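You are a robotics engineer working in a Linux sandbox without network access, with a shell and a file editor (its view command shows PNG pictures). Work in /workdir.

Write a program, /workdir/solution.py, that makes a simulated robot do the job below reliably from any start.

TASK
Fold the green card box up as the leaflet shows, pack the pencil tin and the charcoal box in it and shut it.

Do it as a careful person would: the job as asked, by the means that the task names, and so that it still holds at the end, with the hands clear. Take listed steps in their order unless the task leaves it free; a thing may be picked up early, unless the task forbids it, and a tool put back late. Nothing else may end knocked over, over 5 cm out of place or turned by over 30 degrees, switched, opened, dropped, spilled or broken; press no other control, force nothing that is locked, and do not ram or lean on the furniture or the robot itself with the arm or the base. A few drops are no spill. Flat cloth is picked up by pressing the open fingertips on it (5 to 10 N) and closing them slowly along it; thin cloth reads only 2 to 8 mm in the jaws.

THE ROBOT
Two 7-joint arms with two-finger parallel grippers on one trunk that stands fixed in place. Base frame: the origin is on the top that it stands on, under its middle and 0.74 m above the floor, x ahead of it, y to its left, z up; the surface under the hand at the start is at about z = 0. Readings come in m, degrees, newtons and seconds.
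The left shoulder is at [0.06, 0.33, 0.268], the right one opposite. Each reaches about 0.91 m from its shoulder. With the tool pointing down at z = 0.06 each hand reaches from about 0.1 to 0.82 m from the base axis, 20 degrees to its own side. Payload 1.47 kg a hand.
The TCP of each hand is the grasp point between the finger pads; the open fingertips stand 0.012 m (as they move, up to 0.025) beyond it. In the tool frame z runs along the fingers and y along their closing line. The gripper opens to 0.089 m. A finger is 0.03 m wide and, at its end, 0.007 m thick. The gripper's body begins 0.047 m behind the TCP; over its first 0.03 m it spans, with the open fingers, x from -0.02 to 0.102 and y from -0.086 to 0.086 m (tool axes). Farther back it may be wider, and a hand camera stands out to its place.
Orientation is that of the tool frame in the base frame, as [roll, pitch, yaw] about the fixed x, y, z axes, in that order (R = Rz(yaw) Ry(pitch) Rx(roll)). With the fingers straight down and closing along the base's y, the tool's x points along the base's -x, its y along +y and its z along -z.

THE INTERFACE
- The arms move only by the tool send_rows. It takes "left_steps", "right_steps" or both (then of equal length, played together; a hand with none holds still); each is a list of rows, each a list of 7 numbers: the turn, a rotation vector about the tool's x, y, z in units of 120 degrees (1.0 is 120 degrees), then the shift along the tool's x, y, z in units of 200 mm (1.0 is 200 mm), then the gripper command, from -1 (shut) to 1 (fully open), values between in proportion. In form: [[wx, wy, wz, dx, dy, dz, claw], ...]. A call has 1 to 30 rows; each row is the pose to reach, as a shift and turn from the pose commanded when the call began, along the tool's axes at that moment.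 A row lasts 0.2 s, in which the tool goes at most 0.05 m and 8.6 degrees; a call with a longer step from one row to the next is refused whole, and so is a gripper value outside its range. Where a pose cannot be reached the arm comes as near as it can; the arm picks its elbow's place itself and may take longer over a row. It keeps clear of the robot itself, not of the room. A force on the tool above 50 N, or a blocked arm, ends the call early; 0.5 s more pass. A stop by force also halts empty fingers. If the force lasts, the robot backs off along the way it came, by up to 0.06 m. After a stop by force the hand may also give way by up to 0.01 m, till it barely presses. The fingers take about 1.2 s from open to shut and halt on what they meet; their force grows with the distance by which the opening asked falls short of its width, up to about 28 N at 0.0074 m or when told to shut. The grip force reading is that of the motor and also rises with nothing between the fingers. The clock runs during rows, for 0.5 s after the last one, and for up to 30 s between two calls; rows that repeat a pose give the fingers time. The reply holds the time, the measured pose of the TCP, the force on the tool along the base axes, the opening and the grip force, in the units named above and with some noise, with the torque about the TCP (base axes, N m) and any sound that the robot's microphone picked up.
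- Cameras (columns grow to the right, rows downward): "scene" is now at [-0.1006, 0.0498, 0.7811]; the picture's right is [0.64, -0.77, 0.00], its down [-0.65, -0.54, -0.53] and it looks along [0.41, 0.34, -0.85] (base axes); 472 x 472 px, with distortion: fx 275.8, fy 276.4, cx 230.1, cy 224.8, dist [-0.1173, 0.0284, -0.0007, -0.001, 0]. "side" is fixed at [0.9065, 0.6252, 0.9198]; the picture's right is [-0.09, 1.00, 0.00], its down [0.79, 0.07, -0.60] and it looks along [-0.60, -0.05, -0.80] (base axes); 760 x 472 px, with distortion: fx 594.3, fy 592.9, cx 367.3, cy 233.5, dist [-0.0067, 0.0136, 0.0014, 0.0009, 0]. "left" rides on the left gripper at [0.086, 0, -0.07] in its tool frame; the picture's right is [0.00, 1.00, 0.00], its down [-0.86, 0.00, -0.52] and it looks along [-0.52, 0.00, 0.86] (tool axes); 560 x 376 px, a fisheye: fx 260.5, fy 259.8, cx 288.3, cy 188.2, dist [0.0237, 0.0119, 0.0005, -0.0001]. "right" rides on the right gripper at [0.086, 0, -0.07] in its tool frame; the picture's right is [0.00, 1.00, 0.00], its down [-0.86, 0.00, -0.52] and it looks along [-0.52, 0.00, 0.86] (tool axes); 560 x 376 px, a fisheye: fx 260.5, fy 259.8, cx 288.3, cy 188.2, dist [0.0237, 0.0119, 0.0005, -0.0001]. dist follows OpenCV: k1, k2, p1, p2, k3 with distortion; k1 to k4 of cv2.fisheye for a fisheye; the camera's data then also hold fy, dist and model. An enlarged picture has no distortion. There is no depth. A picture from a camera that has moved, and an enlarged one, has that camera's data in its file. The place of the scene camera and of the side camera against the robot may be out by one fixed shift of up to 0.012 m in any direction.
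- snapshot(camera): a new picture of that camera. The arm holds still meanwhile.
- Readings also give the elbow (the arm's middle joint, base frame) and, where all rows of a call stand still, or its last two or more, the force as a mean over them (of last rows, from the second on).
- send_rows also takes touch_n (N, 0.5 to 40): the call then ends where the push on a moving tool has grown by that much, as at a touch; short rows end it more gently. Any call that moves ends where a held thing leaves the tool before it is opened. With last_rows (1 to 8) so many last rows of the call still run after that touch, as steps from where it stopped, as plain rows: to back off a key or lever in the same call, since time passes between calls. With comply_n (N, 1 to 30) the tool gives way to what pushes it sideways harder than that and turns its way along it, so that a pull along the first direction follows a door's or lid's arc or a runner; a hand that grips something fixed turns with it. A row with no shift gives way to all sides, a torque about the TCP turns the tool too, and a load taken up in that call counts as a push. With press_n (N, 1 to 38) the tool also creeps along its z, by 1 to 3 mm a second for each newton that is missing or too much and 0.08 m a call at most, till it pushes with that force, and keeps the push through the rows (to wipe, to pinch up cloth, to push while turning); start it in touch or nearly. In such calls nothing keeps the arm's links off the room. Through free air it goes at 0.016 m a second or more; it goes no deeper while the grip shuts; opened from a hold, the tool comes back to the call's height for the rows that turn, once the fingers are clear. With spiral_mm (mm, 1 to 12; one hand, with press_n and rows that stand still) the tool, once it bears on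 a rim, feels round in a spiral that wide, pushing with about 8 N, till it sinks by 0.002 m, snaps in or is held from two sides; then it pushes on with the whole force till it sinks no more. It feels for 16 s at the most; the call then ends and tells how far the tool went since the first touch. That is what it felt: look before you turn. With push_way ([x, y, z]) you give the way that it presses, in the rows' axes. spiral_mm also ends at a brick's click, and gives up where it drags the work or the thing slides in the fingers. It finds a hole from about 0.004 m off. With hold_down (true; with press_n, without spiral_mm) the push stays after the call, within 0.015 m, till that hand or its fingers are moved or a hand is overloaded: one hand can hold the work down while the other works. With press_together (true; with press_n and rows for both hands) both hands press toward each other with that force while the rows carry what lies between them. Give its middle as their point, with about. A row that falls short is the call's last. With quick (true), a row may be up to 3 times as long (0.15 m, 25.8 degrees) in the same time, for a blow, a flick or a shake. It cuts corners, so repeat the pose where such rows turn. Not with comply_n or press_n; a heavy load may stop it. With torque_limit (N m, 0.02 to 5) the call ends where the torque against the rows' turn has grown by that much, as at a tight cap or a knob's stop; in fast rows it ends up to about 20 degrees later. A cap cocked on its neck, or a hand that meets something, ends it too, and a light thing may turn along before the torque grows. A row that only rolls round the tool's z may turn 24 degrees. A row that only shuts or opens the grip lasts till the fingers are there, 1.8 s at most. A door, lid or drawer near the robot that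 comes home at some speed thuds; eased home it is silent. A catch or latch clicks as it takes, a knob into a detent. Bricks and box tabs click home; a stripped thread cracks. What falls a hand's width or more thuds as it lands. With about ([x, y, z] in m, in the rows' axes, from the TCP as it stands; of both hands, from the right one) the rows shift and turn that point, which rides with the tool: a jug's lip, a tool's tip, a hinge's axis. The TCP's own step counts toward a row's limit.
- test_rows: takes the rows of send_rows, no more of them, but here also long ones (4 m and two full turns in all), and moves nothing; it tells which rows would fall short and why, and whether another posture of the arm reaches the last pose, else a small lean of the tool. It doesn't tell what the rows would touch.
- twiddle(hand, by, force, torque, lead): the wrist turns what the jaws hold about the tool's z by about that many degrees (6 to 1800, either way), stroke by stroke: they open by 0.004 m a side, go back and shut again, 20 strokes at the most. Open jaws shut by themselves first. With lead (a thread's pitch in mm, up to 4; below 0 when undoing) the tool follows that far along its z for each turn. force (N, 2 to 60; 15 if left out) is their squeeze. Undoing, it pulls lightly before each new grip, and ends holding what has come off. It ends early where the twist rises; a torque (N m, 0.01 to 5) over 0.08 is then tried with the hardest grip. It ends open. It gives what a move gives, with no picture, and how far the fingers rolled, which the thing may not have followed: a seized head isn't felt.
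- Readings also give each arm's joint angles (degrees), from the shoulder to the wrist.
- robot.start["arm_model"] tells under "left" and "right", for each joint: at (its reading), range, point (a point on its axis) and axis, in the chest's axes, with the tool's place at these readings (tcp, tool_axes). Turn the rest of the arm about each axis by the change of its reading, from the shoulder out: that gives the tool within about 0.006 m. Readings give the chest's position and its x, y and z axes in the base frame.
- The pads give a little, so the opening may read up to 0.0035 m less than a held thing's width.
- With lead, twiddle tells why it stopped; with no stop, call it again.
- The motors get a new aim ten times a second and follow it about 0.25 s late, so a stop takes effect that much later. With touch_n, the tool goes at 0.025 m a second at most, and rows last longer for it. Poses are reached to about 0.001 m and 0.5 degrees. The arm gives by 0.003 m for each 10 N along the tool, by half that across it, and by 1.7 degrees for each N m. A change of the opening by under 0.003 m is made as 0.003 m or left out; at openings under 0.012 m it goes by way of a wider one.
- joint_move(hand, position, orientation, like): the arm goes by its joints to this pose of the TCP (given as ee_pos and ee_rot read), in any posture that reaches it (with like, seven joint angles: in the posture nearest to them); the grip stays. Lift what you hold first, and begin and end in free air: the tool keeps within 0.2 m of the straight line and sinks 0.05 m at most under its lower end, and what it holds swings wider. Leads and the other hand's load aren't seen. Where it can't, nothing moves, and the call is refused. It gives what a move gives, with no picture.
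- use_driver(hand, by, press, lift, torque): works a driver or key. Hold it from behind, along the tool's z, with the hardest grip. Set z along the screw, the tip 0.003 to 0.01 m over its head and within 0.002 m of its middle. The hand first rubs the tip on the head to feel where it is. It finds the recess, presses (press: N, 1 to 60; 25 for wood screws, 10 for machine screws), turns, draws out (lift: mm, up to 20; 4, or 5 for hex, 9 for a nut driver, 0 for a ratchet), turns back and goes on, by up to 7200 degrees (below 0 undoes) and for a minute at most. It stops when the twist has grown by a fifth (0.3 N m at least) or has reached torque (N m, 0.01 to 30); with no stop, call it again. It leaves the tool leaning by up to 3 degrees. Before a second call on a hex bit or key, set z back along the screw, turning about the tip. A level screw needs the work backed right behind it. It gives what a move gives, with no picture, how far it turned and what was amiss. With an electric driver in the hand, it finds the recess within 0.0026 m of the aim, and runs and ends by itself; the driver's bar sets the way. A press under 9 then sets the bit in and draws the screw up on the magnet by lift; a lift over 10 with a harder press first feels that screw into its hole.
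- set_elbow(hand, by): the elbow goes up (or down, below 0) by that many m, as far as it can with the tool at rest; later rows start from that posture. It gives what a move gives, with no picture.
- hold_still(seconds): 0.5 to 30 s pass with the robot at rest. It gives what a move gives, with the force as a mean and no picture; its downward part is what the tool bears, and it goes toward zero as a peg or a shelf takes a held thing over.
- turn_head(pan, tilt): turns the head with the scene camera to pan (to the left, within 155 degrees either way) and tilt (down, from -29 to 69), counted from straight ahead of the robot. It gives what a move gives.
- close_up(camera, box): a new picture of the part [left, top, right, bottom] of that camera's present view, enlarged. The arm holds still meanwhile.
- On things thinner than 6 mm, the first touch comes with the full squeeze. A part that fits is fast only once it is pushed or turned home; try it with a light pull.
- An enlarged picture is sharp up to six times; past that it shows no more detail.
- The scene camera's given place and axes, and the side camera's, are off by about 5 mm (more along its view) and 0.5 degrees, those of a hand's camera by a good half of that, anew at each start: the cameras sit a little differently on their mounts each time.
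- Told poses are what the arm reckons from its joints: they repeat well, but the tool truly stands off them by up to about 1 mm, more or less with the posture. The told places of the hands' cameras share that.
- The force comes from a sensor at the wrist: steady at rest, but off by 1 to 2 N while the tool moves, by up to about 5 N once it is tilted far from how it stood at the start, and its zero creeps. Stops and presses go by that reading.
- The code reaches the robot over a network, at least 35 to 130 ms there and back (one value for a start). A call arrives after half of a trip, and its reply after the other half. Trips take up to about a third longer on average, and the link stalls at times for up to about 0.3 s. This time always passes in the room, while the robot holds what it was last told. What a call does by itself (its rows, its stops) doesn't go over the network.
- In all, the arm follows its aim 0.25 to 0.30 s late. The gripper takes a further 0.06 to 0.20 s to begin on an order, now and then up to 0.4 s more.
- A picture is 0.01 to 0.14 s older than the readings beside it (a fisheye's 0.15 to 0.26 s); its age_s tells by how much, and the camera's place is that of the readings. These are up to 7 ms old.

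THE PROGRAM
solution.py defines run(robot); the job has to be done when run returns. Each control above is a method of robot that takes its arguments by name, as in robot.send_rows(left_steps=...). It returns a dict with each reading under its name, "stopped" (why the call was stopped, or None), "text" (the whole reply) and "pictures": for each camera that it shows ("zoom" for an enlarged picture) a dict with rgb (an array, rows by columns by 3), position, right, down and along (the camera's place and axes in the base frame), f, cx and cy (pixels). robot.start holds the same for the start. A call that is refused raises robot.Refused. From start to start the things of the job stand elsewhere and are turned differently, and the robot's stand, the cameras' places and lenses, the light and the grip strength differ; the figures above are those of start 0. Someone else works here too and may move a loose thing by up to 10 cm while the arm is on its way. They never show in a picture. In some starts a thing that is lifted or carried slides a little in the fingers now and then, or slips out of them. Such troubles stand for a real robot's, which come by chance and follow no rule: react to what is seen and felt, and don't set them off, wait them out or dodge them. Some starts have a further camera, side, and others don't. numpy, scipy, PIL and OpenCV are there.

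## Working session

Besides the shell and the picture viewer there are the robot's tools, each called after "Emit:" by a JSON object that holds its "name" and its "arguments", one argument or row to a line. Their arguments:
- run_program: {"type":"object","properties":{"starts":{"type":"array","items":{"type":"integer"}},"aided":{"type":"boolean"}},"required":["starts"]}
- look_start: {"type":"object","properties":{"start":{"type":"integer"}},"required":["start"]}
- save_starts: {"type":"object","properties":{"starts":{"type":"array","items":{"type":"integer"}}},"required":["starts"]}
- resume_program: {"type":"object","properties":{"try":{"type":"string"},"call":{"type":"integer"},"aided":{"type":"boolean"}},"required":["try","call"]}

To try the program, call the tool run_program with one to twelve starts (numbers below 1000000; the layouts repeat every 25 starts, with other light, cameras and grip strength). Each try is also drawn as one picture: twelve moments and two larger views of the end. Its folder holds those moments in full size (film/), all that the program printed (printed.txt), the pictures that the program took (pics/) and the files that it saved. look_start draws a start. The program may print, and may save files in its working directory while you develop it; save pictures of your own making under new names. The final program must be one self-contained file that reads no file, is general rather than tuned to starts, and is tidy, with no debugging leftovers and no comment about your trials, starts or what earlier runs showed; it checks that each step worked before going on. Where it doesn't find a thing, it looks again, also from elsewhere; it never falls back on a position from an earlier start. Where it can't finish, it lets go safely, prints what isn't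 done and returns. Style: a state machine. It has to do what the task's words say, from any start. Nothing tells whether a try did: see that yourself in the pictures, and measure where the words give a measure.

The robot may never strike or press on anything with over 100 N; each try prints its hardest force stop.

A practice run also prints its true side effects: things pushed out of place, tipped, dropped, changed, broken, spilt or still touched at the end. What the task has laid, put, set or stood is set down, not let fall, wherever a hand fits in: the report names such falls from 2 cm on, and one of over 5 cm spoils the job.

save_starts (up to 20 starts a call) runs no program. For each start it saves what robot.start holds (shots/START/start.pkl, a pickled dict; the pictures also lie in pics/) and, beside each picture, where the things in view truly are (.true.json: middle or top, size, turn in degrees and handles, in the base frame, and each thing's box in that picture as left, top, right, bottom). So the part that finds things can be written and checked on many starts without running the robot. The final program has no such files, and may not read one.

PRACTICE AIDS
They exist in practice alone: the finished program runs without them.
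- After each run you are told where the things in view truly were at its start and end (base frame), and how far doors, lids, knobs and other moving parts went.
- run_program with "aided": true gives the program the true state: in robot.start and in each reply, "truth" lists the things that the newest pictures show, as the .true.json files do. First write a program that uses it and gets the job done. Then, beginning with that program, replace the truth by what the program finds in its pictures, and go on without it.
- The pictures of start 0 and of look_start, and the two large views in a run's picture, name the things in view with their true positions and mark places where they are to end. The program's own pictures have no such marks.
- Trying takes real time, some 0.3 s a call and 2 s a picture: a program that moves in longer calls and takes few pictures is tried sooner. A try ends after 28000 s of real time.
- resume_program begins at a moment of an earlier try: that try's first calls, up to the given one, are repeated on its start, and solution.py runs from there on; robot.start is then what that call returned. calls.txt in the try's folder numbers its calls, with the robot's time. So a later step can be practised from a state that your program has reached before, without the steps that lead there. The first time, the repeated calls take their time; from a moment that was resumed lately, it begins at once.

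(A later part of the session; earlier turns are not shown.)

```bash
cd /workdir; cat src/10_geometry.py src/20_room.py
```

```text
"""Folds the green card box, packs the pencil tin and the charcoal box in it and shuts it.

In each step one hand (STEADY) holds the card while the other (WORKING) folds it; which is which depends on their reach.
The box's frame has its origin under the middle of the box's floor, y toward the lid, z up.
Lengths are in metres, angles in degrees, forces in newtons. Poses are 4 x 4 matrices.
"""
import contextlib
import itertools
import re

import cv2
import numpy as np
from scipy.ndimage import map_coordinates
from scipy.sparse import coo_matrix
from scipy.sparse.csgraph import dijkstra
from scipy.spatial import cKDTree
from scipy.spatial.transform import Rotation


class Failed(Exception):
    """A step did not work."""


class Cramped(Failed):
    """An arm had less room than was reckoned with."""


class Changed(Failed):
    """Things don't lie as they did when the step was planned."""


# ---------------------------------------------------------------------------------- geometry

def sin(angle):
    return np.sin(np.radians(angle))


def cos(angle):
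    return np.cos(np.radians(angle))


def wrap(angle):
    return (angle + 180) % 360 - 180


def heading(v):
    return np.degrees(np.arctan2(v[..., 1], v[..., 0]))


def norm(v):
    return np.sqrt(dot(v, v))


def unit(v):
    return v / (norm(v)[..., None] + 1e-12)


def dot(a, b):
    return np.einsum("...i,...i->...", a, b)


def spin(vector):
    """The rotation (or rotations) by a rotation vector."""
    return Rotation.from_rotvec(vector, degrees=True).as_matrix()


def rx(angle):
    return spin([angle, 0, 0])


def ry(angle):
    return spin(np.multiply.outer(angle, [0, 1.0, 0]))


def rz(angle):
    return spin(np.multiply.outer(angle, [0, 0, 1.0]))


def pose(R=np.eye(3), p=(0, 0, 0)):
    M = np.zeros(np.broadcast_shapes(np.shape(R)[:-2], np.shape(p)[:-1]) + (4, 4))
    M[..., :3, :3], M[..., :3, 3], M[..., 3, 3] = R, p, 1
    return M


def shift(x=0.0, y=0.0, z=0.0):
    return pose(p=(x, y, z))


def flat(place):
    """The pose of a place (x, y, yaw) on the table."""
    place = np.asarray(place, float)
    return pose(rz(place[..., 2]), place * [1, 1, 0])


def place_of(M):
    return np.stack([M[..., 0, 3], M[..., 1, 3], heading(M[..., :3, 0])], -1)


def about(R, point):
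    return pose(R, point - R @ np.asarray(point, float))


def apply(M, points):
    """Points (n x 3) carried by a pose, or by each of a stack of poses."""
    return np.asarray(points, float) @ np.swapaxes(M[..., :3, :3], -1, -2) + M[..., None, :3, 3]


def coordinates(M, points):
    """The x, y and z of points (in any shape) carried by a pose."""
    return np.tensordot(M[:3, :3], points, (1, -1)) + M[:3, 3].reshape([3] + [1] * (np.ndim(points) - 1))


def turn_between(A, B):
    return Rotation.from_matrix(A[:3, :3].T @ B[:3, :3]).as_rotvec(degrees=True)


def gap(A, B):
    return norm(A[:3, 3] - B[:3, 3]), norm(turn_between(A, B))


def between(A, B, s):
    return pose(A[:3, :3] @ spin(turn_between(A, B) * s), A[:3, 3] + (B[:3, 3] - A[:3, 3]) * s)


def rim(corners, spacing):
    """Points along a closed polygon, and the direction of its edge at each."""
    points, ways = [], []
    for a, b in zip(corners, np.roll(corners, -1, 0)):
        n = max(1, round(norm(b - a) / spacing))
        points += [a + (b - a) * (i + 0.5) / n for i in range(n)]
        ways += [unit(b - a)] * n
    return np.array(points), np.array(ways)


def rectangle(length, width, z=0.0):
    return np.array([[sx * length / 2, sy * width / 2, z] for sx, sy in ((1, 1), (-1, 1), (-1, -1), (1, -1))])


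# ---------------------------------------------------------------------------------- the things

CARD = 0.003
WALL_TOP = 0.0527
FRONT_WALL_Y = -0.0782
ITEMS = {"pencil tin": (0.128, 0.044, 0.017), "charcoal box": (0.115, 0.038, 0.018)}
PACKED_Y = {"pencil tin": -0.023, "charcoal box": 0.04}
LEAFLET = np.array([[0.21, -0.0965, 0.005], [0.21, 0.055, 0.267], [-0.21, 0.055, 0.267], [-0.21, -0.0965, 0.005]])


def card_panels():
    """name: (parent, frame of its crease with x toward the free edge, outline), all as the blank lies flat."""
    def mirrored(half):
        return half + [(-x, y) for x, y in reversed(half)]

    table = {
        "floor": (None, (0, 0, 0), mirrored([(86.5, -81.5), (86.5, 81.5)])),
        "front wall": ("floor", (0, -81.5, -90), mirrored([(88, -130.7), (88, -81.5)])),
        "wall top": ("front wall", (0, -130.7, -90), mirrored([(83.6, -137.3), (83.6, -130.7)])),
        "inner wall": ("wall top", (0, -137.3, -90),
                       mirrored([(31, -184), (31, -187), (64, -187), (64, -184), (80.7, -184), (83.6, -137.3)])),
        "back wall": ("floor", (0, 81.5, 90), mirrored([(86.5, 81.5), (86.5, 130.9)])),
        "lid": ("back wall", (0, 130.9, 90), mirrored([(83, 130.9), (83, 283.7)])),
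        "flap": ("lid", (0, 283.7, 90), mirrored([(77.7, 283.7), (65.5, 324)])),
    }
    for side, s in (("right", 1), ("left", -1)):
        for name, parent, (x, y, way), outline in (
                ("side", "floor", (86.5, 20, 0), [(86.5, -78.5), (136, -78.5), (136, 78.5), (86.5, 78.5)]),
                ("front ear", f"{side} side", (112, -78.2, -90),
                 [(90.5, -78.2), (90.5, -137), (123.5, -137), (134, -118), (134, -78.2)]),
                ("back ear", f"{side} side", (112, 78.2, 90),
                 [(134, 78.2), (134, 117.5), (123.5, 135), (90.5, 135), (90.5, 78.2)]),
                ("wing", "lid", (82, 235, 0),
                 [(82, 136), (96, 143), (111, 159), (123.3, 181), (123.3, 262), (82, 277.5)])):
            table[f"{side} {name}"] = (parent, (s * x, y, 90 + s * (way - 90)), [(s * u, v) for u, v in outline[::s]])
    return {name: (parent, flat((x / 1000, y / 1000, way)), np.array([(u, v, 0) for u, v in outline]) / 1000)
            for name, (parent, (x, y, way), outline) in table.items()}


PANELS = card_panels()


def panel_poses(angles):
    """Where each panel is in the box's frame when the creases stand at these angles."""
    hinges = np.array([crease for _, crease, _ in PANELS.values()]) @ shift(z=CARD / 2)
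    turns = hinges @ pose(ry([-angles.get(name, 0) for name in PANELS])) @ np.linalg.inv(hinges)
    poses = {None: np.eye(4)}
    for (name, (parent, _, _)), turn in zip(PANELS.items(), turns):
        poses[name] = poses[parent] @ turn
    return np.array([poses[name] for name in PANELS])


def card_points(angles, spacing=0.02, names=PANELS, inset=0.0):
    """Points on the edges of these panels and across them."""
    out = []
    for M, (name, (_, _, outline)) in zip(panel_poses(angles), PANELS.items()):
        edge, middle = np.vstack([outline, rim(outline, spacing)[0]]), outline.mean(0)
        if name in names:
            out.append(apply(M, np.vstack([edge + inset * unit(middle - edge), (edge + middle) / 2, middle])))
    return np.vstack(out)


# ---------------------------------------------------------------------------------- the hand

def down(camera):
    """Fingers straight down, the hand's camera toward this heading."""
    return rz(camera) @ rx(180)


def leaning(way, tilt, camera=0):
    """Fingers tilted to point toward the heading way; camera 0 is on top, 180 underneath."""
    return rz(way) @ ry(-tilt) @ down(camera)


def tip(R, point, width=0.0, finger=0, x=0.0):
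    """The hand's pose with its fingertips' middle (or the pad's end of finger +1 or -1) at the point."""
    return pose(R, np.asarray(point, float) - R @ tip_offset(width, finger, x))


def tip_offset(width, finger=0, x=0.0):
    return np.array([x, finger * width / 2, np.sqrt(0.055 ** 2 - (width / 2 - 0.0089) ** 2) - 0.0297])


# ---------------------------------------------------------------------------------- arms and room

SHOULDER = {"left": np.array([0.06, 0.33, 0.268]), "right": np.array([0.06, -0.33, 0.268])}
HANDS = ("left", "right")
OTHER = {"left": "right", "right": "left"}
UP = np.array([0.0, 0.0, 1.0])
MAST = [((0, 0, 0.1), (-0.13, 0, 0.75), 0.03), ((-0.06, 0, 0.09), (0.05, 0, 0.11), 0.04), ((0, 0, 0), (0, 0, 0.05), 0.055)]
COLUMN = {hand: (SHOULDER[hand] * [1, 1, 0], SHOULDER[hand], 0.068) for hand in HANDS}
PLUGS = [(foot + [0, 0, 0.025], foot + [-0.085, 0, 0.025], 0.025) for foot, _, _ in COLUMN.values()]
TRAVEL_Z = 0.33

# The right arm: each joint's offset (across, along) from the one before, and balls (link, x, y, z, radius)
# that cover its links. The left arm is its mirror image.
JOINT_OFFSETS = ((0, 0), (0, 0), (0, 0), (0.0525, 0.293), (-0.0775, 0.3425), (0, 0), (-0.076, 0.2467))
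JOINT_LIMITS = np.array([[-160, -110, -100, 0, -80, -60, -160], [160, 112, 100, 190, 80, 150, 160]])
MIRROR = {"right": np.ones(7), "left": np.array([-1, 1, -1, 1, -1, 1, -1])}
LINK_BALLS = np.array([
    (0, 0, 0, 0, 70), (0, 0, 76, 0, 61), (1, 0, 64, 100, 68), (1, 0, 0, 100, 55), (1, 7, 15, 182, 65), (2, 34, 14, 288, 72),
    (3, 0, -45, 0, 52), (3, -5, -100, 5, 54), (3, -60, -90, 65, 50), (3, -75, -40, 90, 50), (3, -82, 6, 121, 56),
    (4, 10, 6, -158, 42), (4, 0, -25, -80, 38), (4, 6, -45, 9, 36), (4, 9, 23, 3, 34), (5, -48, 8, 8, 37),
    (5, -76, 0, -4, 41), (5, -76, 0, 49, 42)]) / [1, 1000, 1000, 1000, 1000]
UPPER_BALLS, LOWER_BALLS, ARM_BALLS = 4, 12, len(LINK_BALLS)


def hand_balls(width):
    """Balls (x, y, z, radius) in the tool's frame that cover the hand."""
    balls = [(0.086, 0, -0.08, 0.025), (0.055, 0, -0.11, 0.016), (-0.04, 0, -0.1, 0.026)]
    for s in (1, -1):
        balls += [(0, s * 0.015, -0.135, 0.04), (0, s * 0.022, -0.08, 0.034), (0, s * (0.035 + 0.4 * width), -0.052, 0.018),
                  (0, s * (width / 2 + 0.002), -0.02, 0.015), (0, s * width / 2, 0.008, 0.015)]
    return np.array(balls)


def links(hand, joints):
    """For each link, its x, y and z axes and a point on its joint's axis (the TCP for the last)."""
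    (x, y, z), point, frames = np.eye(3), SHOULDER[hand], np.zeros(joints.shape + (4, 3))
    angles = (joints + [0, 0, 0, 0, 0, 0, 180])[..., None]
    for k, (across, along) in enumerate(JOINT_OFFSETS):
        c, s, point = cos(angles[..., k, :]), sin(angles[..., k, :]), point + across * x + along * z
        x, y, z = (c * x - s * z, y, c * z + s * x) if k % 2 else (c * x + s * y, c * y - s * x, z)
        for row, vector in enumerate((x, y, z, point)):
            frames[..., k, row, :] = vector
    return frames


def elbow_up(hand, poses):
    """The joint angles with the whole arm in one upright plane; exact unless the fingers lean out of it."""
    upper, fore, x, z = np.hypot(*JOINT_OFFSETS[3]), np.hypot(*JOINT_OFFSETS[4]), poses[..., :3, 0], poses[..., :3, 2]
    root = poses[..., :3, 3] - JOINT_OFFSETS[6][1] * z - SHOULDER[hand]
    outward = unit(root * [1, 1, 0])
    lean = np.degrees(np.arctan2(dot(z, outward), -z[..., 2]))
    far, high = dot(root, outward) + JOINT_OFFSETS[6][0] * cos(lean), root[..., 2] + JOINT_OFFSETS[6][0] * sin(lean)
    span = np.clip(np.hypot(far, high), 0.06, 0.648)
    pitch = np.degrees(np.arctan2(far, high) - np.arccos((span ** 2 + upper ** 2 - fore ** 2) / (2 * span * upper))) - 10.16
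    bend = np.degrees(np.arccos((span ** 2 - upper ** 2 - fore ** 2) / (2 * fore * upper))) + 22.91
    offset = unit(np.cross(z, np.cross(UP, outward)))
    roll = np.degrees(np.arctan2(dot(np.cross(offset, x), z), dot(offset, x)))
    return np.stack([heading(outward), pitch, 0 * pitch, bend, 0 * pitch, 180 - lean - pitch - bend, roll], -1)


def solve(hand, poses, seed=None):
    """The joint angles for these poses that take the least turning from the seed."""
    seed = elbow_up(hand, poses) if seed is None else seed
    joints, goals = np.array(seed).reshape(-1, 7), np.swapaxes(poses, -1, -2).reshape(-1, 4, 4)[..., :3]
    rows = np.nonzero(joints[:, 3] > 30)[0]
    for _ in range(7):
        frames = links(hand, joints[rows])
        error = np.hstack([goals[rows, 3] - frames[:, 6, 3], 0.125 * np.cross(frames[:, 6, :3], goals[rows, :3]).sum(1)])
        rows, frames, error = (part[norm(error) > 0.001] for part in (rows, frames, error))
        if not len(rows):
            break
        axes = frames[:, range(7), [2, 1, 2, 1, 2, 1, 2]]
        J = np.concatenate([np.cross(axes, frames[:, 6:, 3] - frames[:, :, 3]), 0.25 * axes], -1)
        step = np.degrees(J @ np.linalg.solve(np.swapaxes(J, 1, 2) @ J + 2e-4 * np.eye(6), error[..., None]))[..., 0]
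        joints[rows] += step * np.minimum(1, 25 / norm(step))[:, None]
    return joints.reshape(seed.shape)


def posture(hand, poses, width, joints=None):
    """Centres and radii of the balls of the arm and its hand, and the room left to its limits (below 0: out of reach)."""
    joints = solve(hand, poses) if joints is None else joints
    frames, tool = links(hand, joints), hand_balls(width)
    local = np.c_[LINK_BALLS[:, 1:4] * [1, MIRROR[hand][0], 1], np.ones(ARM_BALLS)]
    centres = (local[:, None] @ frames[..., LINK_BALLS[:, 0].astype(int), :, :])[..., 0, :]
    span, miss = norm(frames[..., 4, 3, :] - SHOULDER[hand]), norm(frames[..., 6, 3, :] - poses[..., :3, 3])
    slack = np.minimum.reduce([0.641 - span, span - 0.135, 0.1 - 20 * miss,
                               0.002 * np.minimum(joints - JOINT_LIMITS[0], JOINT_LIMITS[1] - joints).min(-1)])
    return np.concatenate([centres, apply(poses, tool[:, :3])], -2), np.r_[LINK_BALLS[:, 4], tool[:, 3]], slack


def some(balls, start, stop=None):
    return balls[0][..., start:stop, :], balls[1][start:stop]


def behind_mast(hand, points):
    """Whether that arm has to pass between the mast and its own column to get to these points."""
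    return MIRROR[hand][0] * heading(points - SHOULDER[hand]) > 105


def to_capsule(points, a, b, radius):
    a, way = np.array(a, float), np.subtract(b, a)
    s = np.clip((points - a) @ way / (way @ way), 0, 1)
    return norm(points - a - s[..., None] * way) - radius


def apart(balls, others):
    """The least distance between two sets of balls."""
    (a, ra), (b, rb) = balls[:2], others[:2]
    squares = dot(a, a)[..., :, None] + dot(b, b)[..., None, :] - 2 * a @ np.swapaxes(b, -1, -2)
    return (np.sqrt(abs(squares)) - ra[:, None] - rb).min((-1, -2))


class Room:
    """What is known to be table (a pose on its near edge with y across it, its extent and depth), and the leaflet."""

    def __init__(self, table, depth, leaflet):
        self.table, self.depth, self.leaflet = np.linalg.inv(table), depth, leaflet
        self.ends, self.caution = (np.inf, -np.inf), 0.0
        self.covers(np.vstack([apply(leaflet, rectangle(0.42, 0.193)), *(SHOULDER[hand] + rectangle(0.12, 0.12) for hand in HANDS)]))

    def covers(self, points):
        """Takes note that the table reaches under these points."""
        x, y, _ = coordinates(self.table, points)
        self.ends, self.depth = (min(self.ends[0], x.min()), max(self.ends[1], x.max())), max(self.depth, y.max())

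    def on_table(self, points):
        """How far inside the table's edges the points lie."""
        x, y, _ = coordinates(self.table, points)
        return np.minimum(np.minimum(x - self.ends[0], self.ends[1] - x), np.minimum(y, self.depth - y))

    def to_leaflet(self, points):
        x, y, z = coordinates(np.linalg.inv(self.leaflet), points)
        profile = np.maximum(np.maximum(-0.87 * (y + 0.099) + 0.493 * z, 0.988 * (y - 0.0965) + 0.154 * z), z - 0.267)
        beside = abs(x) - 0.21
        return np.where((profile > 0) & (beside > 0), np.hypot(profile, beside), np.maximum(profile, beside))

    def to_walls(self, points):
        """The distance to where a wall may stand behind or beside the table."""
        x, y, _ = coordinates(self.table, points)
        return np.minimum(np.minimum(x - self.ends[0], self.ends[1] - x) + 0.4, self.depth - y)

    def to_furniture(self, points):
        return np.minimum(self.to_walls(points), self.to_leaflet(points))

    @staticmethod
    def to_robot(points, hands=HANDS):
        """The distance to the mast and to these arms' columns."""
        return np.minimum.reduce([to_capsule(points, *part) for part in MAST + PLUGS + [COLUMN[hand] for hand in hands]])

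    def gaps(self, hand, poses, width, joints=None):
        """The arm's balls at these poses, and the room left to its limits and to the robot itself,
        then that of the hand and of the elbow to the leaflet, then theirs to the walls."""
        *balls, slack = posture(hand, poses, width, joints)
        (tool, radii), (elbow, thick) = some(balls, LOWER_BALLS), some(balls, UPPER_BALLS, LOWER_BALLS)
        robot = np.minimum.reduce([(self.to_robot(tool) - radii).min(-1), (self.to_robot(elbow, []) - thick).min(-1),
                                   apart((tool, radii), some(balls, 0, UPPER_BALLS)) + 0.005,
                                   apart(balls, (SHOULDER[OTHER[hand]][None], 0.09))])
        furniture = [(to(part) - r).min(-1) for to in (self.to_leaflet, self.to_walls) for part, r in ((tool, radii), (elbow, thick))]
        return *balls, np.stack([slack - self.caution, robot - self.caution, *furniture], -1)

    def fit(self, hand, poses, width):
        """The arm's balls at these poses, and the least room that it has. An elbow that has to swing far out counts as cramped."""
        joints = solve(hand, poses)
        centres, radii, gaps = self.gaps(hand, poses, width, joints)
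        return centres, radii, np.minimum(gaps.min(-1), 0.001 * (45 - abs(joints[..., 2])) - self.caution)
```

```bash
cd /workdir; cat src/30_plan.py
```

```text
# ---------------------------------------------------------------------------------- where to work

STEADY, WORKING = 0, 1
HOLD_TILT, HOVER = 47, 0.085
ENOUGH, AMPLE = 0.012, 0.024
MOVE_COST = 0.15
SIGN = {"right": 1, "left": -1}
TRAY = {"front wall": 89.5, "wall top": 84, "inner wall": 95,
        **{f"{side} {part}": 89.5 for side in SIGN for part in ("side", "front ear")}}
OPEN = {"back wall": 44, "lid": 12}
SHUT = {"back wall": 88, "lid": 94, "flap": 86}


class Need:
    """Fingertip points (x, y, z and maybe a tilt about x, in the box's frame) that a hand must reach,
    turned in one of these ways."""

    def __init__(self, role, width, turns, *points, offset=np.eye(4)):
        self.role, self.width, self.turns, self.points = role, width, turns, np.array([p[:3] for p in points])
        self.poses = np.array([[tip(rx(sum(p[3:])) @ R, p[:3], width) @ offset for p in points] for R in turns])


class Stage:
    """The room that a piece of work takes: the creases that it sets, points that must lie on the table,
    and the hands' needs, that of a steady hand first."""

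    def __init__(self, result, firm, *needs):
        self.result, self.needs = result, needs
        self.firm = np.vstack([rectangle(0.16, 0.16), np.reshape(firm, (-1, 3))])


def upright(*cameras):
    return [down(camera) for camera in cameras]


def holding(y, way, leans, lead=0.0):
    """The lower edge of the shut fingertips on the card at y. The hand leans about a point that lies lead behind them."""
    y, z = y - lead * sin(HOLD_TILT) * sin(way), lead * cos(HOLD_TILT)
    return Need(STEADY, 0, [leaning(way + lean, HOLD_TILT) for lean in leans], (0, y, z), (0, y, z + 0.08), offset=shift(x=0.015, z=lead))


def lid_finger(tilt):
    return [leaning(way, tilt, camera) for way in (-90, -100, -80, -110, -70) for camera in (90, -90)]


def work_stages():
    """name: the ways in which that step can be done."""
    straight, wide = (0, 8, -8, 16, -16), (0, 15, -15, 30, -30, 45, -45)
    between_ears = holding(0.064, -90, straight, 0.03)
    stages = {
        "front wall": [Stage(TRAY, [(0, -0.205, 0)], between_ears,
                             Need(WORKING, 0.045, upright(0, 180), (0, -0.176, 0), (0, -0.07, 0.005),
                                  (0, -0.158, 0.068, 38), (0, -0.06, 0.043, 38), (0, -0.075, HOVER)))],
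        "flap": [Stage({"flap": 58}, [(0, 0.34, 0)], holding(0.19, 90, wide + (60, -60, 75, -75, 90, -90)),
                       Need(WORKING, 0.03, upright(0, 180), (0, 0.321, 0, -5), (0, 0.25, 0.03, -16), (0, 0.28, 0.09, -16)))],
        "back wall": [Stage(OPEN, [],
                            Need(STEADY, 0.035, upright(0, 180), (0, FRONT_WALL_Y, 0.03), (0, FRONT_WALL_Y, 0.03, 12)),
                            Need(WORKING, 0, lid_finger(50), (0, 0.36, 0.015), (0, 0.268, 0.015), (0, 0.22, 0.11), (0, 0.165, 0.135),
                                 (0, 0.135, 0.03), (0, 0.085, 0.04)))],
        "lid": [Stage(SHUT, [], Need(STEADY, 0, [leaning(90, 25, 180)], (0, -0.13, 0.04), (0, -0.08, 0.055, -15)),
                      Need(WORKING, 0, lid_finger(45), (0, 0.22, 0.08), (0, 0.08, 0.125), (0, 0.015, 0.06)))],
    }
    for name, y in PACKED_Y.items():
        stages[name] = [Stage({}, [], Need(WORKING, 0.06, upright(0, 180), (0, y, 0.008), (0, y, 0.09)))]
    for side, s in SIGN.items():
        leans = np.array([0, 10, -10, 20, 30, 40, 50, 60]) * s
        stages[f"{side} side"] = [
            Stage({f"{side} side": 88, f"{side} front ear": -20, f"{side} back ear": -20}, [(s * 0.155, end * 0.02, 0)],
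                  holding(end * 0.058, end * -90, end * leans),
                  Need(WORKING, 0.06, upright(end * -90), (s * 0.118, end * 0.02, 0), (s * 0.02, end * -0.035, 0.02),
                       (s * 0.118, end * 0.02, HOVER)))
            for end in (1, -1)]
        stages[f"{side} wing"] = [
            Stage({f"{side} wing": 92}, [(s * 0.14, y, 0), (0, 0.28, 0)], holding(y + end * 0.027, end * -90, end * leans[:n]),
                  Need(WORKING, 0.04, upright(end * -90), (s * 0.116, y, 0), (s * 0.03, y - end * 0.05, 0.015),
                       (s * 0.116, y, HOVER)))
            for end, y, n in ((1, 0.235, 8), (-1, 0.205, 4))]
        for ear, end, holds in (("back", 1, [holding(0.262, -90, wide), holding(-0.058, 90, straight)]),
                                ("front", -1, [between_ears])):
            sweep = Need(WORKING, 0, upright(0, 180, -90), (s * 0.115, end * 0.12, 0.01), (s * 0.05, end * 0.055, 0.01),
                         (s * 0.125, end * 0.05, 0.05), (s * 0.05, end * 0.095, 0.075))
            stages[f"{side} {ear} ear"] = [Stage({f"{side} {ear} ear": 92}, hold.points[0] * [1, 1.1, 0], hold, sweep) for hold in holds]
    return stages


STAGES = work_stages()


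def wall_grips(angles):
    """The poses (in the box's frame) at which a hand can take the box by a wall that stands."""
    grips = []
    if angles["inner wall"] > 80:
        grips += [tip(R, (x, FRONT_WALL_Y, 0.03)) for x in (0, 0.03, -0.03) for R in upright(0, 180)]
    for side, s in SIGN.items():
        if angles[f"{side} side"] > 75 and angles["back wall"] < 20:
            grips += [tip(R, (s * 0.0865, y, 0.03)) for y in (0, 0.04, -0.04) for R in upright(-90, 90)]
    return np.array(grips)


def edge_pushes():
    """Where a push turns the flat blank: a frame on its edge with x inward, the point that it turns about, and which way."""
    middle, gyration, pushes = np.array([0, 0.06, 0]), 0.145, []
    edges = ((123, 245, 180), (123, 195, 180), (71, 305, 197), (134, -100, 180), (136, -50, 180), (82, -168, 180), (110, -137, 90))
    for (x, y, way), s in itertools.product(edges, (1, -1)):
        edge = flat((s * x / 1000, y / 1000, 90 + s * (way - 90)))
        lever = np.cross(edge[:3, 3] - middle, edge[:3, 0])[2]
        pushes.append((edge, middle + gyration ** 2 / lever * edge[:3, 1], np.sign(lever)))
    return pushes


# Where the open fingertips can press on the flat blank, the most central first.
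DRAG_SPOTS = np.array([(x, y, CARD) for y in (0, 0.05, -0.05, 0.1, -0.1, 0.15, 0.2, -0.145, 0.245, 0.285)
                       for x in (0, 0.035, -0.035, 0.09, -0.09) if abs(x) < 0.04 or abs(y) < 0.11])


def in_parts(function, places, size=2000):
    return np.concatenate([function(places[i:i + size]) for i in range(0, max(len(places), 1), size)])


def chain(successors, node):
    """A node and those that follow it in a tree of shortest ways."""
    return [node] + (chain(successors, successors[node]) if successors[node] >= 0 else [])


def card_room(room, card, firm, places):
    """The room that the card has toward the furniture and the table's edge, and what stands up toward the robot."""
    B = flat(places)
    return np.minimum.reduce([room.to_furniture(apply(B, card)).min(-1) - 0.003, room.on_table(apply(B, firm)).min(-1) + 0.005,
                              room.to_robot(apply(B, card[card[:, 2] > 0.015])).min(-1, initial=1) + 0.005])


def rate(room, stage, card, hands, places):
    """For each place, the room (up to AMPLE) that a stage has there, then the best turn for each of its needs."""
    B, rating = flat(places), np.zeros((len(places), 1 + len(stage.needs)))
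    score = rating[:, 0]
    score[:] = np.minimum(card_room(room, card, stage.firm, places), AMPLE)
    steady = np.zeros((len(places), len(hand_balls(0)) + ARM_BALLS, 3))
    for k, need in enumerate(stage.needs):
        best = np.full(len(places), -1.0)
        in_reach = norm(apply(B, need.points) - SHOULDER[hands[need.role]] * [1, 1, 0]).max(-1) < (0.75 if need.turns[0][2, 2] < -0.99 else 0.88)
        for j, poses in enumerate(need.poses):
            rows = np.nonzero((score > 0) & (best < score) & in_reach)[0]
            centres, radii, free = room.fit(hands[need.role], B[rows, None] @ poses, need.width)
            free = np.minimum(free.min(-1), score[rows])
            if k:
                mine, other = (centres[free > 0], radii), (steady[rows[free > 0], None], radii)
                arms_apart = np.minimum(apart(some(mine, 0, ARM_BALLS), other), apart(some(mine, ARM_BALLS), some(other, 0, ARM_BALLS)))
                free[free > 0] = np.minimum(free[free > 0], arms_apart.min(-1) - room.caution)
            better = free > best[rows]
            best[rows[better]], rating[rows[better], 1 + k] = free[better], j
            if need.role == STEADY:
                steady[rows[better]] = centres[better, 0]
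        score[:] = best
    return rating


def grip_room(room, grips, places):
    """The room that the best grip of either hand has at each place."""
    B, best = flat(places), np.full(len(places), -1.0)
    for hand, grip in itertools.product(HANDS, grips):
        rows = np.nonzero((best < AMPLE) & (norm(places[:, :2] - SHOULDER[hand][:2]) < 0.82))[0]
        best[rows] = np.maximum(best[rows], room.fit(hand, B[rows] @ grip, 0.035)[2])
    return best


def drag_room(room, places):
    """The room that the best spot for drawing the flat blank has at each place."""
    cells = np.round(apply(flat(places), DRAG_SPOTS) / 0.02)
    cells, index = np.unique(cells[..., 0] + 1j * cells[..., 1], return_inverse=True)
    spots = 0.02 * np.c_[cells.real, cells.imag, 0 * cells.real]
    free = grip_room(room, [tip(R, (0, 0, CARD)) for R in upright(0, 90, 180, -90)], spots)
    return np.minimum(free, room.on_table(spots) - 0.04)[index].reshape(len(places), -1).max(-1) - 0.01


def near_item(name, places, points, radii=0.0):
    """How near these points or balls come to a loose thing at each of its places."""
    def nearest(part):
        outside = abs(apply(np.linalg.inv(flat(part)), points)) - np.array(ITEMS[name]) * [0.5, 0.5, 1]
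        return (norm(np.maximum(outside, 0)) - radii).min(-1)

    return in_parts(nearest, places, 200)


def near_items(card, items, places):
    """How near the card, at each of its places, comes to the loose things (name: place)."""
    nearest = np.ones(len(places))
    for name, place in items.items():
        x, y, _ = coordinates(np.linalg.inv(flat(place)), apply(flat(places), card))
        nearest = np.minimum(nearest, np.maximum(abs(x) - ITEMS[name][0] / 2, abs(y) - ITEMS[name][1] / 2).min(-1))
    return nearest


class Map:
    """The places that the box can be slid to from where it is, each with the cost of the way there."""

    def __init__(self, room, angles, items, start, reach, turn):
        grips, card = wall_grips(angles), card_points(angles, 0.05)
        step = np.array([0.02, 0.02, 7.5] if turn else [0.01, 0.01, 7.5])
        half = np.round([reach, reach, turn] / step).astype(int)
        cells = np.argwhere(np.ones(2 * half + 1))
        places = start + (cells - half) * step
        inside = (room.on_table(places * [1, 1, 0]) > 0.03) & (room.to_leaflet(places * [1, 1, 0]) > 0.07)
        cells, places = cells[inside], places[inside]
        free = in_parts(lambda part: card_room(room, card, rectangle(0.15, 0.15), part), places)
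        origin = np.argmin(norm((places - start) / step))
        least = min(0, free[origin] - 0.002)
        rows = np.nonzero(free > least)[0]
        handled = in_parts(lambda part: grip_room(room, grips, part), places[rows]) if len(grips) else drag_room(room, places[rows])
        free[rows] = np.minimum(free[rows], handled)
        keep = (free > least) | (np.arange(len(free)) == origin)
        cells, self.places, free, origin = cells[keep], places[keep], free[keep], keep[:origin].sum()
        blocked = in_parts(lambda part: near_items(card, items, part), self.places) < 0.02
        toll = 1 + 3 * np.clip(1 - free / AMPLE, 0, 3) + 2 * blocked
        a, b = cKDTree(cells).query_pairs(1.8, output_type="ndarray").T
        lengths = norm((self.places[a] - self.places[b]) * [1, 1, 0.002 if len(grips) else 0.004]) * (toll[a] + toll[b]) / 2
        graph = coo_matrix((lengths, (a, b)), (len(cells), len(cells)))
        self.cost, self.previous = dijkstra(graph, directed=False, indices=origin, return_predecessors=True)
        self.cost = 0.5 * np.log1p(self.cost / 0.5) + MOVE_COST * blocked
        self.step = step * (half > 0)

    def route(self, node):
        return self.places[chain(self.previous, node)[::-1]]


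class Station:
    """A step's stage at the best of some places, with its hands (steady, working) and how each is turned."""

    def __init__(self, room, angles, name, stage, hands, places):
        self.name, self.stage, self.hands = name, stage, hands
        self.card = np.vstack([card_points(angles, 0.05), card_points({**angles, **stage.result}, 0.05)])
        rating = in_parts(lambda part: rate(room, stage, self.card, hands, part), places)
        self.rooms, best = rating[:, 0], np.argmax(rating[:, 0])
        self.place, self.room, self.route = places[best], rating[best, 0], places[best, None]
        self.turns = [need.turns[int(j)] for need, j in zip(stage.needs, rating[best, 1:])]
        self.poses = [need.poses[int(j)] for need, j in zip(stage.needs, rating[best, 1:])]

    def room_for(self, name, places):
        """How far a loose thing at these places is from the box on its route, and from the hands at their work."""
        card = apply(flat(np.vstack([self.route[:-1:3], self.place])), self.card).reshape(-1, 3)
        nearest = near_item(name, places, card)
        for need, poses in zip(self.stage.needs, self.poses):
            balls = hand_balls(need.width)
            centres = apply(flat(self.place) @ poses, balls[:, :3]).reshape(-1, 3)
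            nearest = np.minimum(nearest, near_item(name, places, centres, np.tile(balls[:, 3], len(poses))))
        return nearest


def stations(room, angles, names, places):
    return [Station(room, angles, name, stage, (OTHER[hand], hand), places)
            for name in names for stage in STAGES[name] for hand in HANDS]


def cramped(room):
    """What too little room is worth, as a way to slide the box."""
    return np.where(room > 0, 10 * (AMPLE - room) + 80 * np.maximum(ENOUGH - room, 0), np.inf)


def find_station(room, angles, items, place, names, later):
    """A station for one of these steps that has room, takes little moving of the box and suits the later steps too."""
    here = stations(room, angles, names, place[None])
    best = max(here, key=lambda station: station.room)
    if best.room >= ENOUGH:
        return best
    ranges = ((0.16, 45), (0.3, 75), (1.1, 195)) if len(wall_grips(angles)) else ((0.16, 0), (0.3, 0), (1.1, 120))
    for reach, turn in ranges:
        area = Map(room, angles, items, place, reach, turn)
        found = stations(room, angles, names, area.places)
        costs = np.array([area.cost + cramped(station.rooms) for station in found])
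        if costs.min() < 2 * reach + 0.1:
            break
    if MOVE_COST + costs.min() >= cramped(best.room):
        if best.room <= 0:
            raise Failed(f"found no place with room for the {names[0]}")
        return best
    cost = costs.min(0)
    if reach > 1 and "front wall" in later:
        roomy = np.max([other.rooms for other in stations(room, {**angles, **TRAY}, ["front wall"], area.places)], 0)
        cost += 2 * cKDTree(area.places[roomy >= roomy.max() - 0.008, :2]).query(area.places[:, :2])[0] * (roomy.max() > 0)
    nodes = np.nonzero(cost < cost.min() + 3 * MOVE_COST)[0]
    for name in (names[1:] and names) + later[:3]:
        if len(nodes):
            nodes = nodes[np.max([other.rooms for other in stations(room, angles, [name], area.places[nodes])], 0) > ENOUGH + 0.004]
            cost[nodes] -= MOVE_COST
    node = np.argmin(cost)
    best, route = found[np.argmin(costs[:, node])], area.route(node)
    around = np.array(list(itertools.product((0, -0.3, 0.3), repeat=3))) * area.step
    best = Station(room, angles, best.name, best.stage, best.hands, route[-1] + around)
    best.route = np.vstack([route, best.place])
    return best
```

```bash
cd /workdir; cat src/40_arms.py
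```

```text
# ---------------------------------------------------------------------------------- moving the arms

# The room that a travelling arm keeps: to its limits and the robot; hand and elbow to the leaflet, then to the walls;
# to the table and what is on it; hand and elbow to the other arm.
MARGINS = np.array([0.008, 0.014, 0.022, 0.022, 0.02, 0.02, 0.012, 0.014, 0.028, 0.028])
DRIFT = 0.03
LOAD, LOAD_RADIUS = np.array([(x, 0, 0.005) for x in (-0.045, 0, 0.045)]), 0.028


def polar(hand, M):
    """A pose as azimuth, radius and height about the shoulder, the fingers' lean (two numbers) and their roll."""
    offset = M[:3, 3] - SHOULDER[hand]
    R = rz(-heading(offset)) @ M[:3, :3]
    lean = unit(np.cross(-UP, R[:, 2])) * np.degrees(np.arccos(np.clip(-R[2, 2], -1, 1)))
    return np.array([heading(offset), norm(offset[:2]), M[2, 3], lean[0], lean[1], heading(spin(lean).T @ R[:, 0])])


def from_polar(hand, q):
    azimuth, radius, height, _, _, roll = q.T
    position = np.stack([radius * cos(azimuth), radius * sin(azimuth), height], -1) + SHOULDER[hand] * [1, 1, 0]
    return pose(rz(azimuth) @ spin(q[:, 3:] * [1, 1, 0]) @ down(roll), position)


def rows_between(a, b):
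    """About how many rows it takes from one polar pose to another."""
    azimuth, radius, height, lean_x, lean_y, roll = (b - a).T
    length = np.sqrt((np.radians(azimuth) * (a + b).T[1] / 2) ** 2 + radius ** 2 + height ** 2)
    return np.maximum(length / 0.038, np.sqrt(lean_x ** 2 + lean_y ** 2 + (azimuth + roll) ** 2) / 7.6) + 0.1 * length / 0.038


def drift(hand, M, joints, planned):
    """How far apart the arm's links are in two postures for one pose."""
    return norm(posture(hand, M, 0, joints)[0] - posture(hand, M, 0, planned)[0]).max()


def sag(hand, M, joints):
    """How much the elbow has to rise to be where the plans reckon with, or None if it needn't."""
    planned = solve(hand, M)
    rise = np.diff(links(hand, np.array([joints, planned]))[:, 3, 3, 2])[0]
    return max(rise + 0.003, 0.01) if drift(hand, M, joints, planned) > (DRIFT if rise > -0.001 else 4 * DRIFT) else None


class Arms:
    """Both arms: their last readings and orders, straight moves, and ways round what stands in the room."""

    def __init__(self, robot):
        self.robot, self.reading = robot, robot.start
        self.aim = {hand: self.pose(hand) for hand in HANDS}
        self.opening = {hand: self.width(hand) for hand in HANDS}
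        self.room, self.clutter = None, None
        self.busy, self.loaded = None, None
        self.random = np.random.default_rng(0)

    def call(self, control, **arguments):
        try:
            reply = getattr(self.robot, control)(**arguments)
        except self.robot.Refused as refusal:
            raise Failed(f"{control} was refused: {refusal}") from refusal
        self.reading = {**self.reading, **reply}
        return reply

    def pose(self, hand):
        turn = Rotation.from_euler("xyz", self.reading[f"{hand}_ee_rot"], degrees=True)
        return pose(turn.as_matrix(), self.reading[f"{hand}_ee_pos"])

    def width(self, hand):
        return self.reading[f"{hand}_gripper_width"]

    def force(self, hand):
        return np.array(self.reading[f"{hand}_ft_force"])

    def joints(self, hand):
        return np.array(self.reading[f"{hand}_joint angles"]) * MIRROR[hand]

    def balls(self, hand):
        return posture(hand, self.pose(hand), self.width(hand), self.joints(hand))[:2]

    def wait(self, seconds):
        self.call("hold_still", seconds=float(seconds))

    def row(self, hand, goal, width):
        aim = self.aim[hand]
        step = aim[:3, :3].T @ (goal[:3, 3] - aim[:3, 3])
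        return np.r_[turn_between(aim, goal) / 120, step / 0.2, np.clip(width / 0.0445 - 1, -1, 1)]

    def move(self, hand, *waypoints, step=0.04, turn=8.0, pause=0, **options):
        """Goes straight through poses or (pose, opening) pairs. Tells whether touch_n ended the move."""
        track, start, opening = [], self.aim[hand], self.opening[hand]
        for waypoint in waypoints:
            goal, width = waypoint if isinstance(waypoint, tuple) else (waypoint, opening)
            distance, angle = gap(start, goal)
            n = int(np.ceil(max(distance / step, angle / turn, abs(width - opening) / 0.015, 1) - 1e-6))
            track += [(between(start, goal, i / n), opening + (width - opening) * i / n) for i in range(1, n + 1)]
            start, opening = goal, width
        track += [(start, opening)] * pause
        for _ in range(len(track) + 5):
            rows = list(itertools.takewhile(lambda r: abs(r).max() <= 1, (self.row(hand, *entry) for entry in track[:30])))
            reply = self.call("send_rows", **{f"{hand}_steps": np.array(rows).tolist()}, **options)
            stopped, done = reply["stopped"], len(rows)
            if stopped and (number := re.search(r"row (\d+)", stopped)):
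                done = min(int(number.group(1)), done)
            self.aim[hand], self.opening[hand] = track[done - 1]
            if any("out of reach" in key for key in reply) and gap(self.aim[hand], self.pose(hand))[0] > 0.006:
                self.aim[hand] = self.pose(hand)
                raise Cramped(f"the {hand} arm falls short")
            if stopped or "press_n" in options:
                self.aim[hand] = self.pose(hand)
            if stopped and "touch_n" in options and "as much as" in stopped:
                return True
            if stopped and ("left the tool" not in stopped or hand == self.loaded):
                raise Failed(f"the {hand} arm was stopped: {stopped}")
            track = track[done - 1 if stopped else done:]
            if not track:
                return False
        raise Failed(f"the {hand} arm keeps being stopped")

    def arrive(self, hand, tolerance=0.0012):
        """Makes sure, in free air, that the hand is where it was sent."""
        goal = self.aim[hand]
        for attempt in range(4):
            distance, angle = gap(self.pose(hand), goal)
            if distance < tolerance * max(1, attempt) and angle < 0.7 * max(1, attempt):
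                return
            if attempt == 0:
                self.wait(0.5)
                continue
            self.aim[hand] = self.pose(hand)
            if attempt == 3 or distance > 0.05:
                raise Cramped(f"the {hand} hand doesn't get to where it was sent")
            self.move(hand, goal, step=0.01, pause=2)

    def straighten(self, hand):
        """Brings a sunken elbow back up."""
        for _ in range(6):
            before = self.joints(hand)
            if rise := sag(hand, self.aim[hand], before):
                self.call("set_elbow", hand=hand, by=float(rise))
            if drift(hand, self.aim[hand], self.joints(hand), before) < 0.01:
                return

    def grip(self, hand, width):
        self.move(hand, (self.aim[hand], width), pause=2)
        return self.width(hand)

    def lift(self, hand, height, step=0.02):
        """Straight up to a TCP at least that high, as far as the arm can."""
        with contextlib.suppress(Cramped):
            self.move(hand, shift(z=max(0, height - self.aim[hand][2, 3])) @ self.aim[hand], step=step)
        self.aim[hand] = self.pose(hand)

    def clearance(self, hand, poses, width, clutter, others, joints=None):
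        """For each pose, the room left in each of the respects that MARGINS lists; others is a set of balls or None."""
        centres, radii, gaps = self.room.gaps(hand, poses, width, joints)
        tool = some((centres, radii), LOWER_BALLS)
        if hand == self.loaded:
            load = apply(poses, LOAD)
            tool = np.hstack([tool[0], load]), np.r_[tool[1], [LOAD_RADIUS] * len(LOAD)]
            gaps[:, 1:3] = np.minimum(gaps[:, 1:3], np.stack([self.room.to_robot(load), self.room.to_furniture(load)], -1).min(1) - LOAD_RADIUS)
        return np.c_[gaps, (tool[0][..., 2] - tool[1]).min(-1), apart(tool, (clutter, 0.005 + 0.12 * np.maximum(clutter[:, 2] - 0.06, 0))),
                     np.transpose([apart(part, others) if others else np.ones(len(poses))
                                   for part in (tool, some((centres, radii), 0, LOWER_BALLS))])]

    def scatter(self, ends, count):
        """Random polar poses near two ends and between them, some with the arm drawn in."""
        random, scale = self.random, np.linspace(0.05, 1, count) ** 0.7
        nearer = random.integers(0, 2, count)
        poses = ends[nearer] + random.random((count, 1)) ** 2 * (ends[1 - nearer] - ends[nearer]) * 0.6
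        poses += random.normal(size=poses.shape) * scale[:, None] * [14, 0, 0, 5, 5, 25]
        poses[:, 1] += scale * (random.uniform(0.2, 0.6, count) - poses[:, 1]) * (random.random(count) < 0.6)
        poses[:, 2] = np.minimum(poses[:, 2] + scale * random.uniform(0, 0.35, count), max(TRAVEL_Z, ends[:, 2].max()))
        erect, in_plane, rolled = random.random((3, count)) < scale ** 0.5 / 2
        poses[erect, 3:5] *= 0.3
        poses[in_plane, 3], poses[in_plane, 4] = 0, ends[nearer[in_plane], 4]
        poses[rolled, 5] = ends[np.argmax(abs(ends[:, 4])), 5]
        low, high = ends.min(0), ends.max(0)
        poses[::8] = random.uniform([low[0], 0.17, 0.19, 0, 0, low[5] - 40], [high[0], 0.23, TRAVEL_Z, 0, 0, high[5] + 40], poses[::8].shape)
        return poses

    def way(self, hand, goal, width, others, care=1.0):
        """A short way to the goal that keeps clear, or None, as legs: poses and the joint angles at their end.
        It is sought in a net of random poses."""
        ends, clutter = np.array([self.aim[hand], goal]), self.clutter()
        at_ends = self.clearance(hand, ends, width, clutter, others, np.array([self.joints(hand), solve(hand, goal)]))
        nodes = np.array([polar(hand, M) for M in ends])
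        twist = max(35 / care ** 2, abs(self.joints(hand) - solve(hand, ends[0]))[3:].max() + 10)

        def keeps_clear(poses, joints=None, grace=0.0):
            away = norm(poses[:, None, :3, 3] - ends[:, :3, 3])
            needed = np.minimum(care * MARGINS, (at_ends - 0.003 + 0.12 * care ** 2 * away[..., None]).min(1))
            return (self.clearance(hand, poses, width, clutter, others, joints) >= needed - grace).all(-1)

        def leg(a, b, joints):
            """The poses from node a to node b and the joint angles at its end, if the arm gets there in good posture."""
            poses = from_polar(hand, np.linspace(nodes[a], nodes[b], 2 * int(rows_between(nodes[a], nodes[b]) + 1) + 1))
            if not keeps_clear(poses[1::3], grace=0.03).all():
                return None
            joints = np.array(list(itertools.accumulate(poses[1:], lambda seed, M: solve(hand, M, seed), initial=joints)))
            planned = solve(hand, poses[-1])
            if abs(joints[-1] - planned)[3:].max() < twist and keeps_clear(poses, joints).all():
                return list(poses[2::2]), planned if sag(hand, poses[-1], joints[-1]) else joints[-1]
            return None

        def free(polars):
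            return in_parts(lambda part: keeps_clear(from_polar(hand, part), grace=0.002), polars, 300)

        if direct := leg(0, 1, self.joints(hand)):
            return [direct]
        for count in (500, 2500):
            more = self.scatter(nodes[:2], count)
            nodes = np.vstack([nodes, more[free(more)]])
            effort = rows_between(nodes[:, None], nodes) * (1 + (hand == self.loaded) * 10 * (nodes[:, 2:3] + nodes[:, 2]))
            near = effort <= np.sort(effort)[:, :12].max(1)
            near[:2] = effort[:2] <= np.sort(effort[:2])[:, :50].max(1, keepdims=True)
            a, b = np.nonzero(np.triu(near | near.T, 1))
            net = np.zeros_like(effort)
            net[a, b] = effort[a, b] * free((nodes[a] + nodes[b]) / 2)
            for _ in range(25):
                onward = dijkstra(net, directed=False, indices=1, return_predecessors=True)[1]
                path, joints, node = [], self.joints(hand), 0
                while onward[node] >= 0:
                    step = next(((n, found) for n in chain(onward, node)[:0:-1] if (found := leg(node, n, joints))), None)
                    if not step:
                        net[node, onward[node]] = net[onward[node], node] = 0
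                        break
                    node, (_, joints) = step
                    path.append(step[1])
                if node == 1:
                    return path
                if onward[0] < 0:
                    break
        return None

    def follow(self, hand, legs, width):
        """Tells whether the hand got to the end; it stops where its joints aren't as the next leg was planned."""
        for poses, joints in legs:
            self.move(hand, (poses[0], width), *poses[1:], step=0.025 if hand == self.loaded else 0.045, turn=8.4)
            self.straighten(hand)
            if abs(self.joints(hand) - joints).max() > 15 and poses is not legs[-1][0]:
                return False
        self.arrive(hand)
        return True

    def go(self, hand, goal, width, care):
        """Tells whether the hand got to the goal on a way that keeps clear."""
        for _ in range(8):
            legs = self.way(hand, goal, max(width, self.width(hand)), self.balls(OTHER[hand]), care)
            if not legs or self.follow(hand, legs, width):
                return bool(legs)
        return False

    def give_way(self, hand, balls, shunned=None):
        """Takes the arm to a near resting pose that is clear of these balls and the other arm, and far from the shunned ones."""
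        now, width, other = polar(hand, self.aim[hand]), self.opening[hand], self.balls(OTHER[hand])
        rests = np.array(list(itertools.product(MIRROR[hand][0] * np.arange(-135, 76, 10), (0.25, 0.32, 0.4, 0.5, 0.6),
                                                (0.2, TRAVEL_Z), [0], [0], {np.clip(now[5], -140, 140), now[5] / 2})))
        poses = from_polar(hand, rests)
        good = np.nonzero((self.clearance(hand, poses, width, self.clutter(), other) > MARGINS + 0.003).all(-1))[0]
        away, far = (in_parts(lambda part: apart(posture(hand, part, width), them), poses[good], 50) for them in (balls, shunned or balls))
        effort = (0.3 * rows_between(now, rests[good]) + 200 * np.maximum(0.08 - np.minimum(away, far), 0)
                  + 0.12 * np.maximum(MIRROR[hand][0] * rests[good, 0], 0) + self.random.random(len(good)))
        for i, care in zip(good[away > 0.015][np.argsort(effort[away > 0.015])][::4], (1.0, 1.0, 0.8, 0.8, 0.6)):
            if self.go(hand, poses[i], width, care):
                return
        raise Cramped(f"the {hand} arm finds nowhere to rest")

    def make_room(self, hand, poses, width, passing=()):
        """An idle other arm gives way to the hand at these poses, and as far as it can to those that the hand is passing."""
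        other, swept = OTHER[hand], []
        for part in (poses, [*poses, *passing]):
            centres, radii, _ = posture(hand, np.array(part), width)
            swept.append((centres.reshape(-1, 3), np.tile(radii, len(centres))))
        if other != self.busy and apart(swept[1], self.balls(other)) < MARGINS[-1]:
            self.give_way(other, *swept)

    def travel(self, hand, goal, width, then=()):
        """Takes the hand to the goal. An idle other arm gives way, also to the poses that then follow."""
        wide, passing = max(width, self.width(hand)), []
        for care in (1.0, 0.8, 0.6):
            self.aim[hand] = self.pose(hand)
            with contextlib.suppress(Cramped):
                self.make_room(hand, [goal, *then], wide, passing)
                if self.go(hand, goal, width, care):
                    return
                passing = [M for poses, _ in self.way(hand, goal, wide, None) or [] for M in poses]
        raise Cramped(f"the {hand} arm finds no clear way")
```

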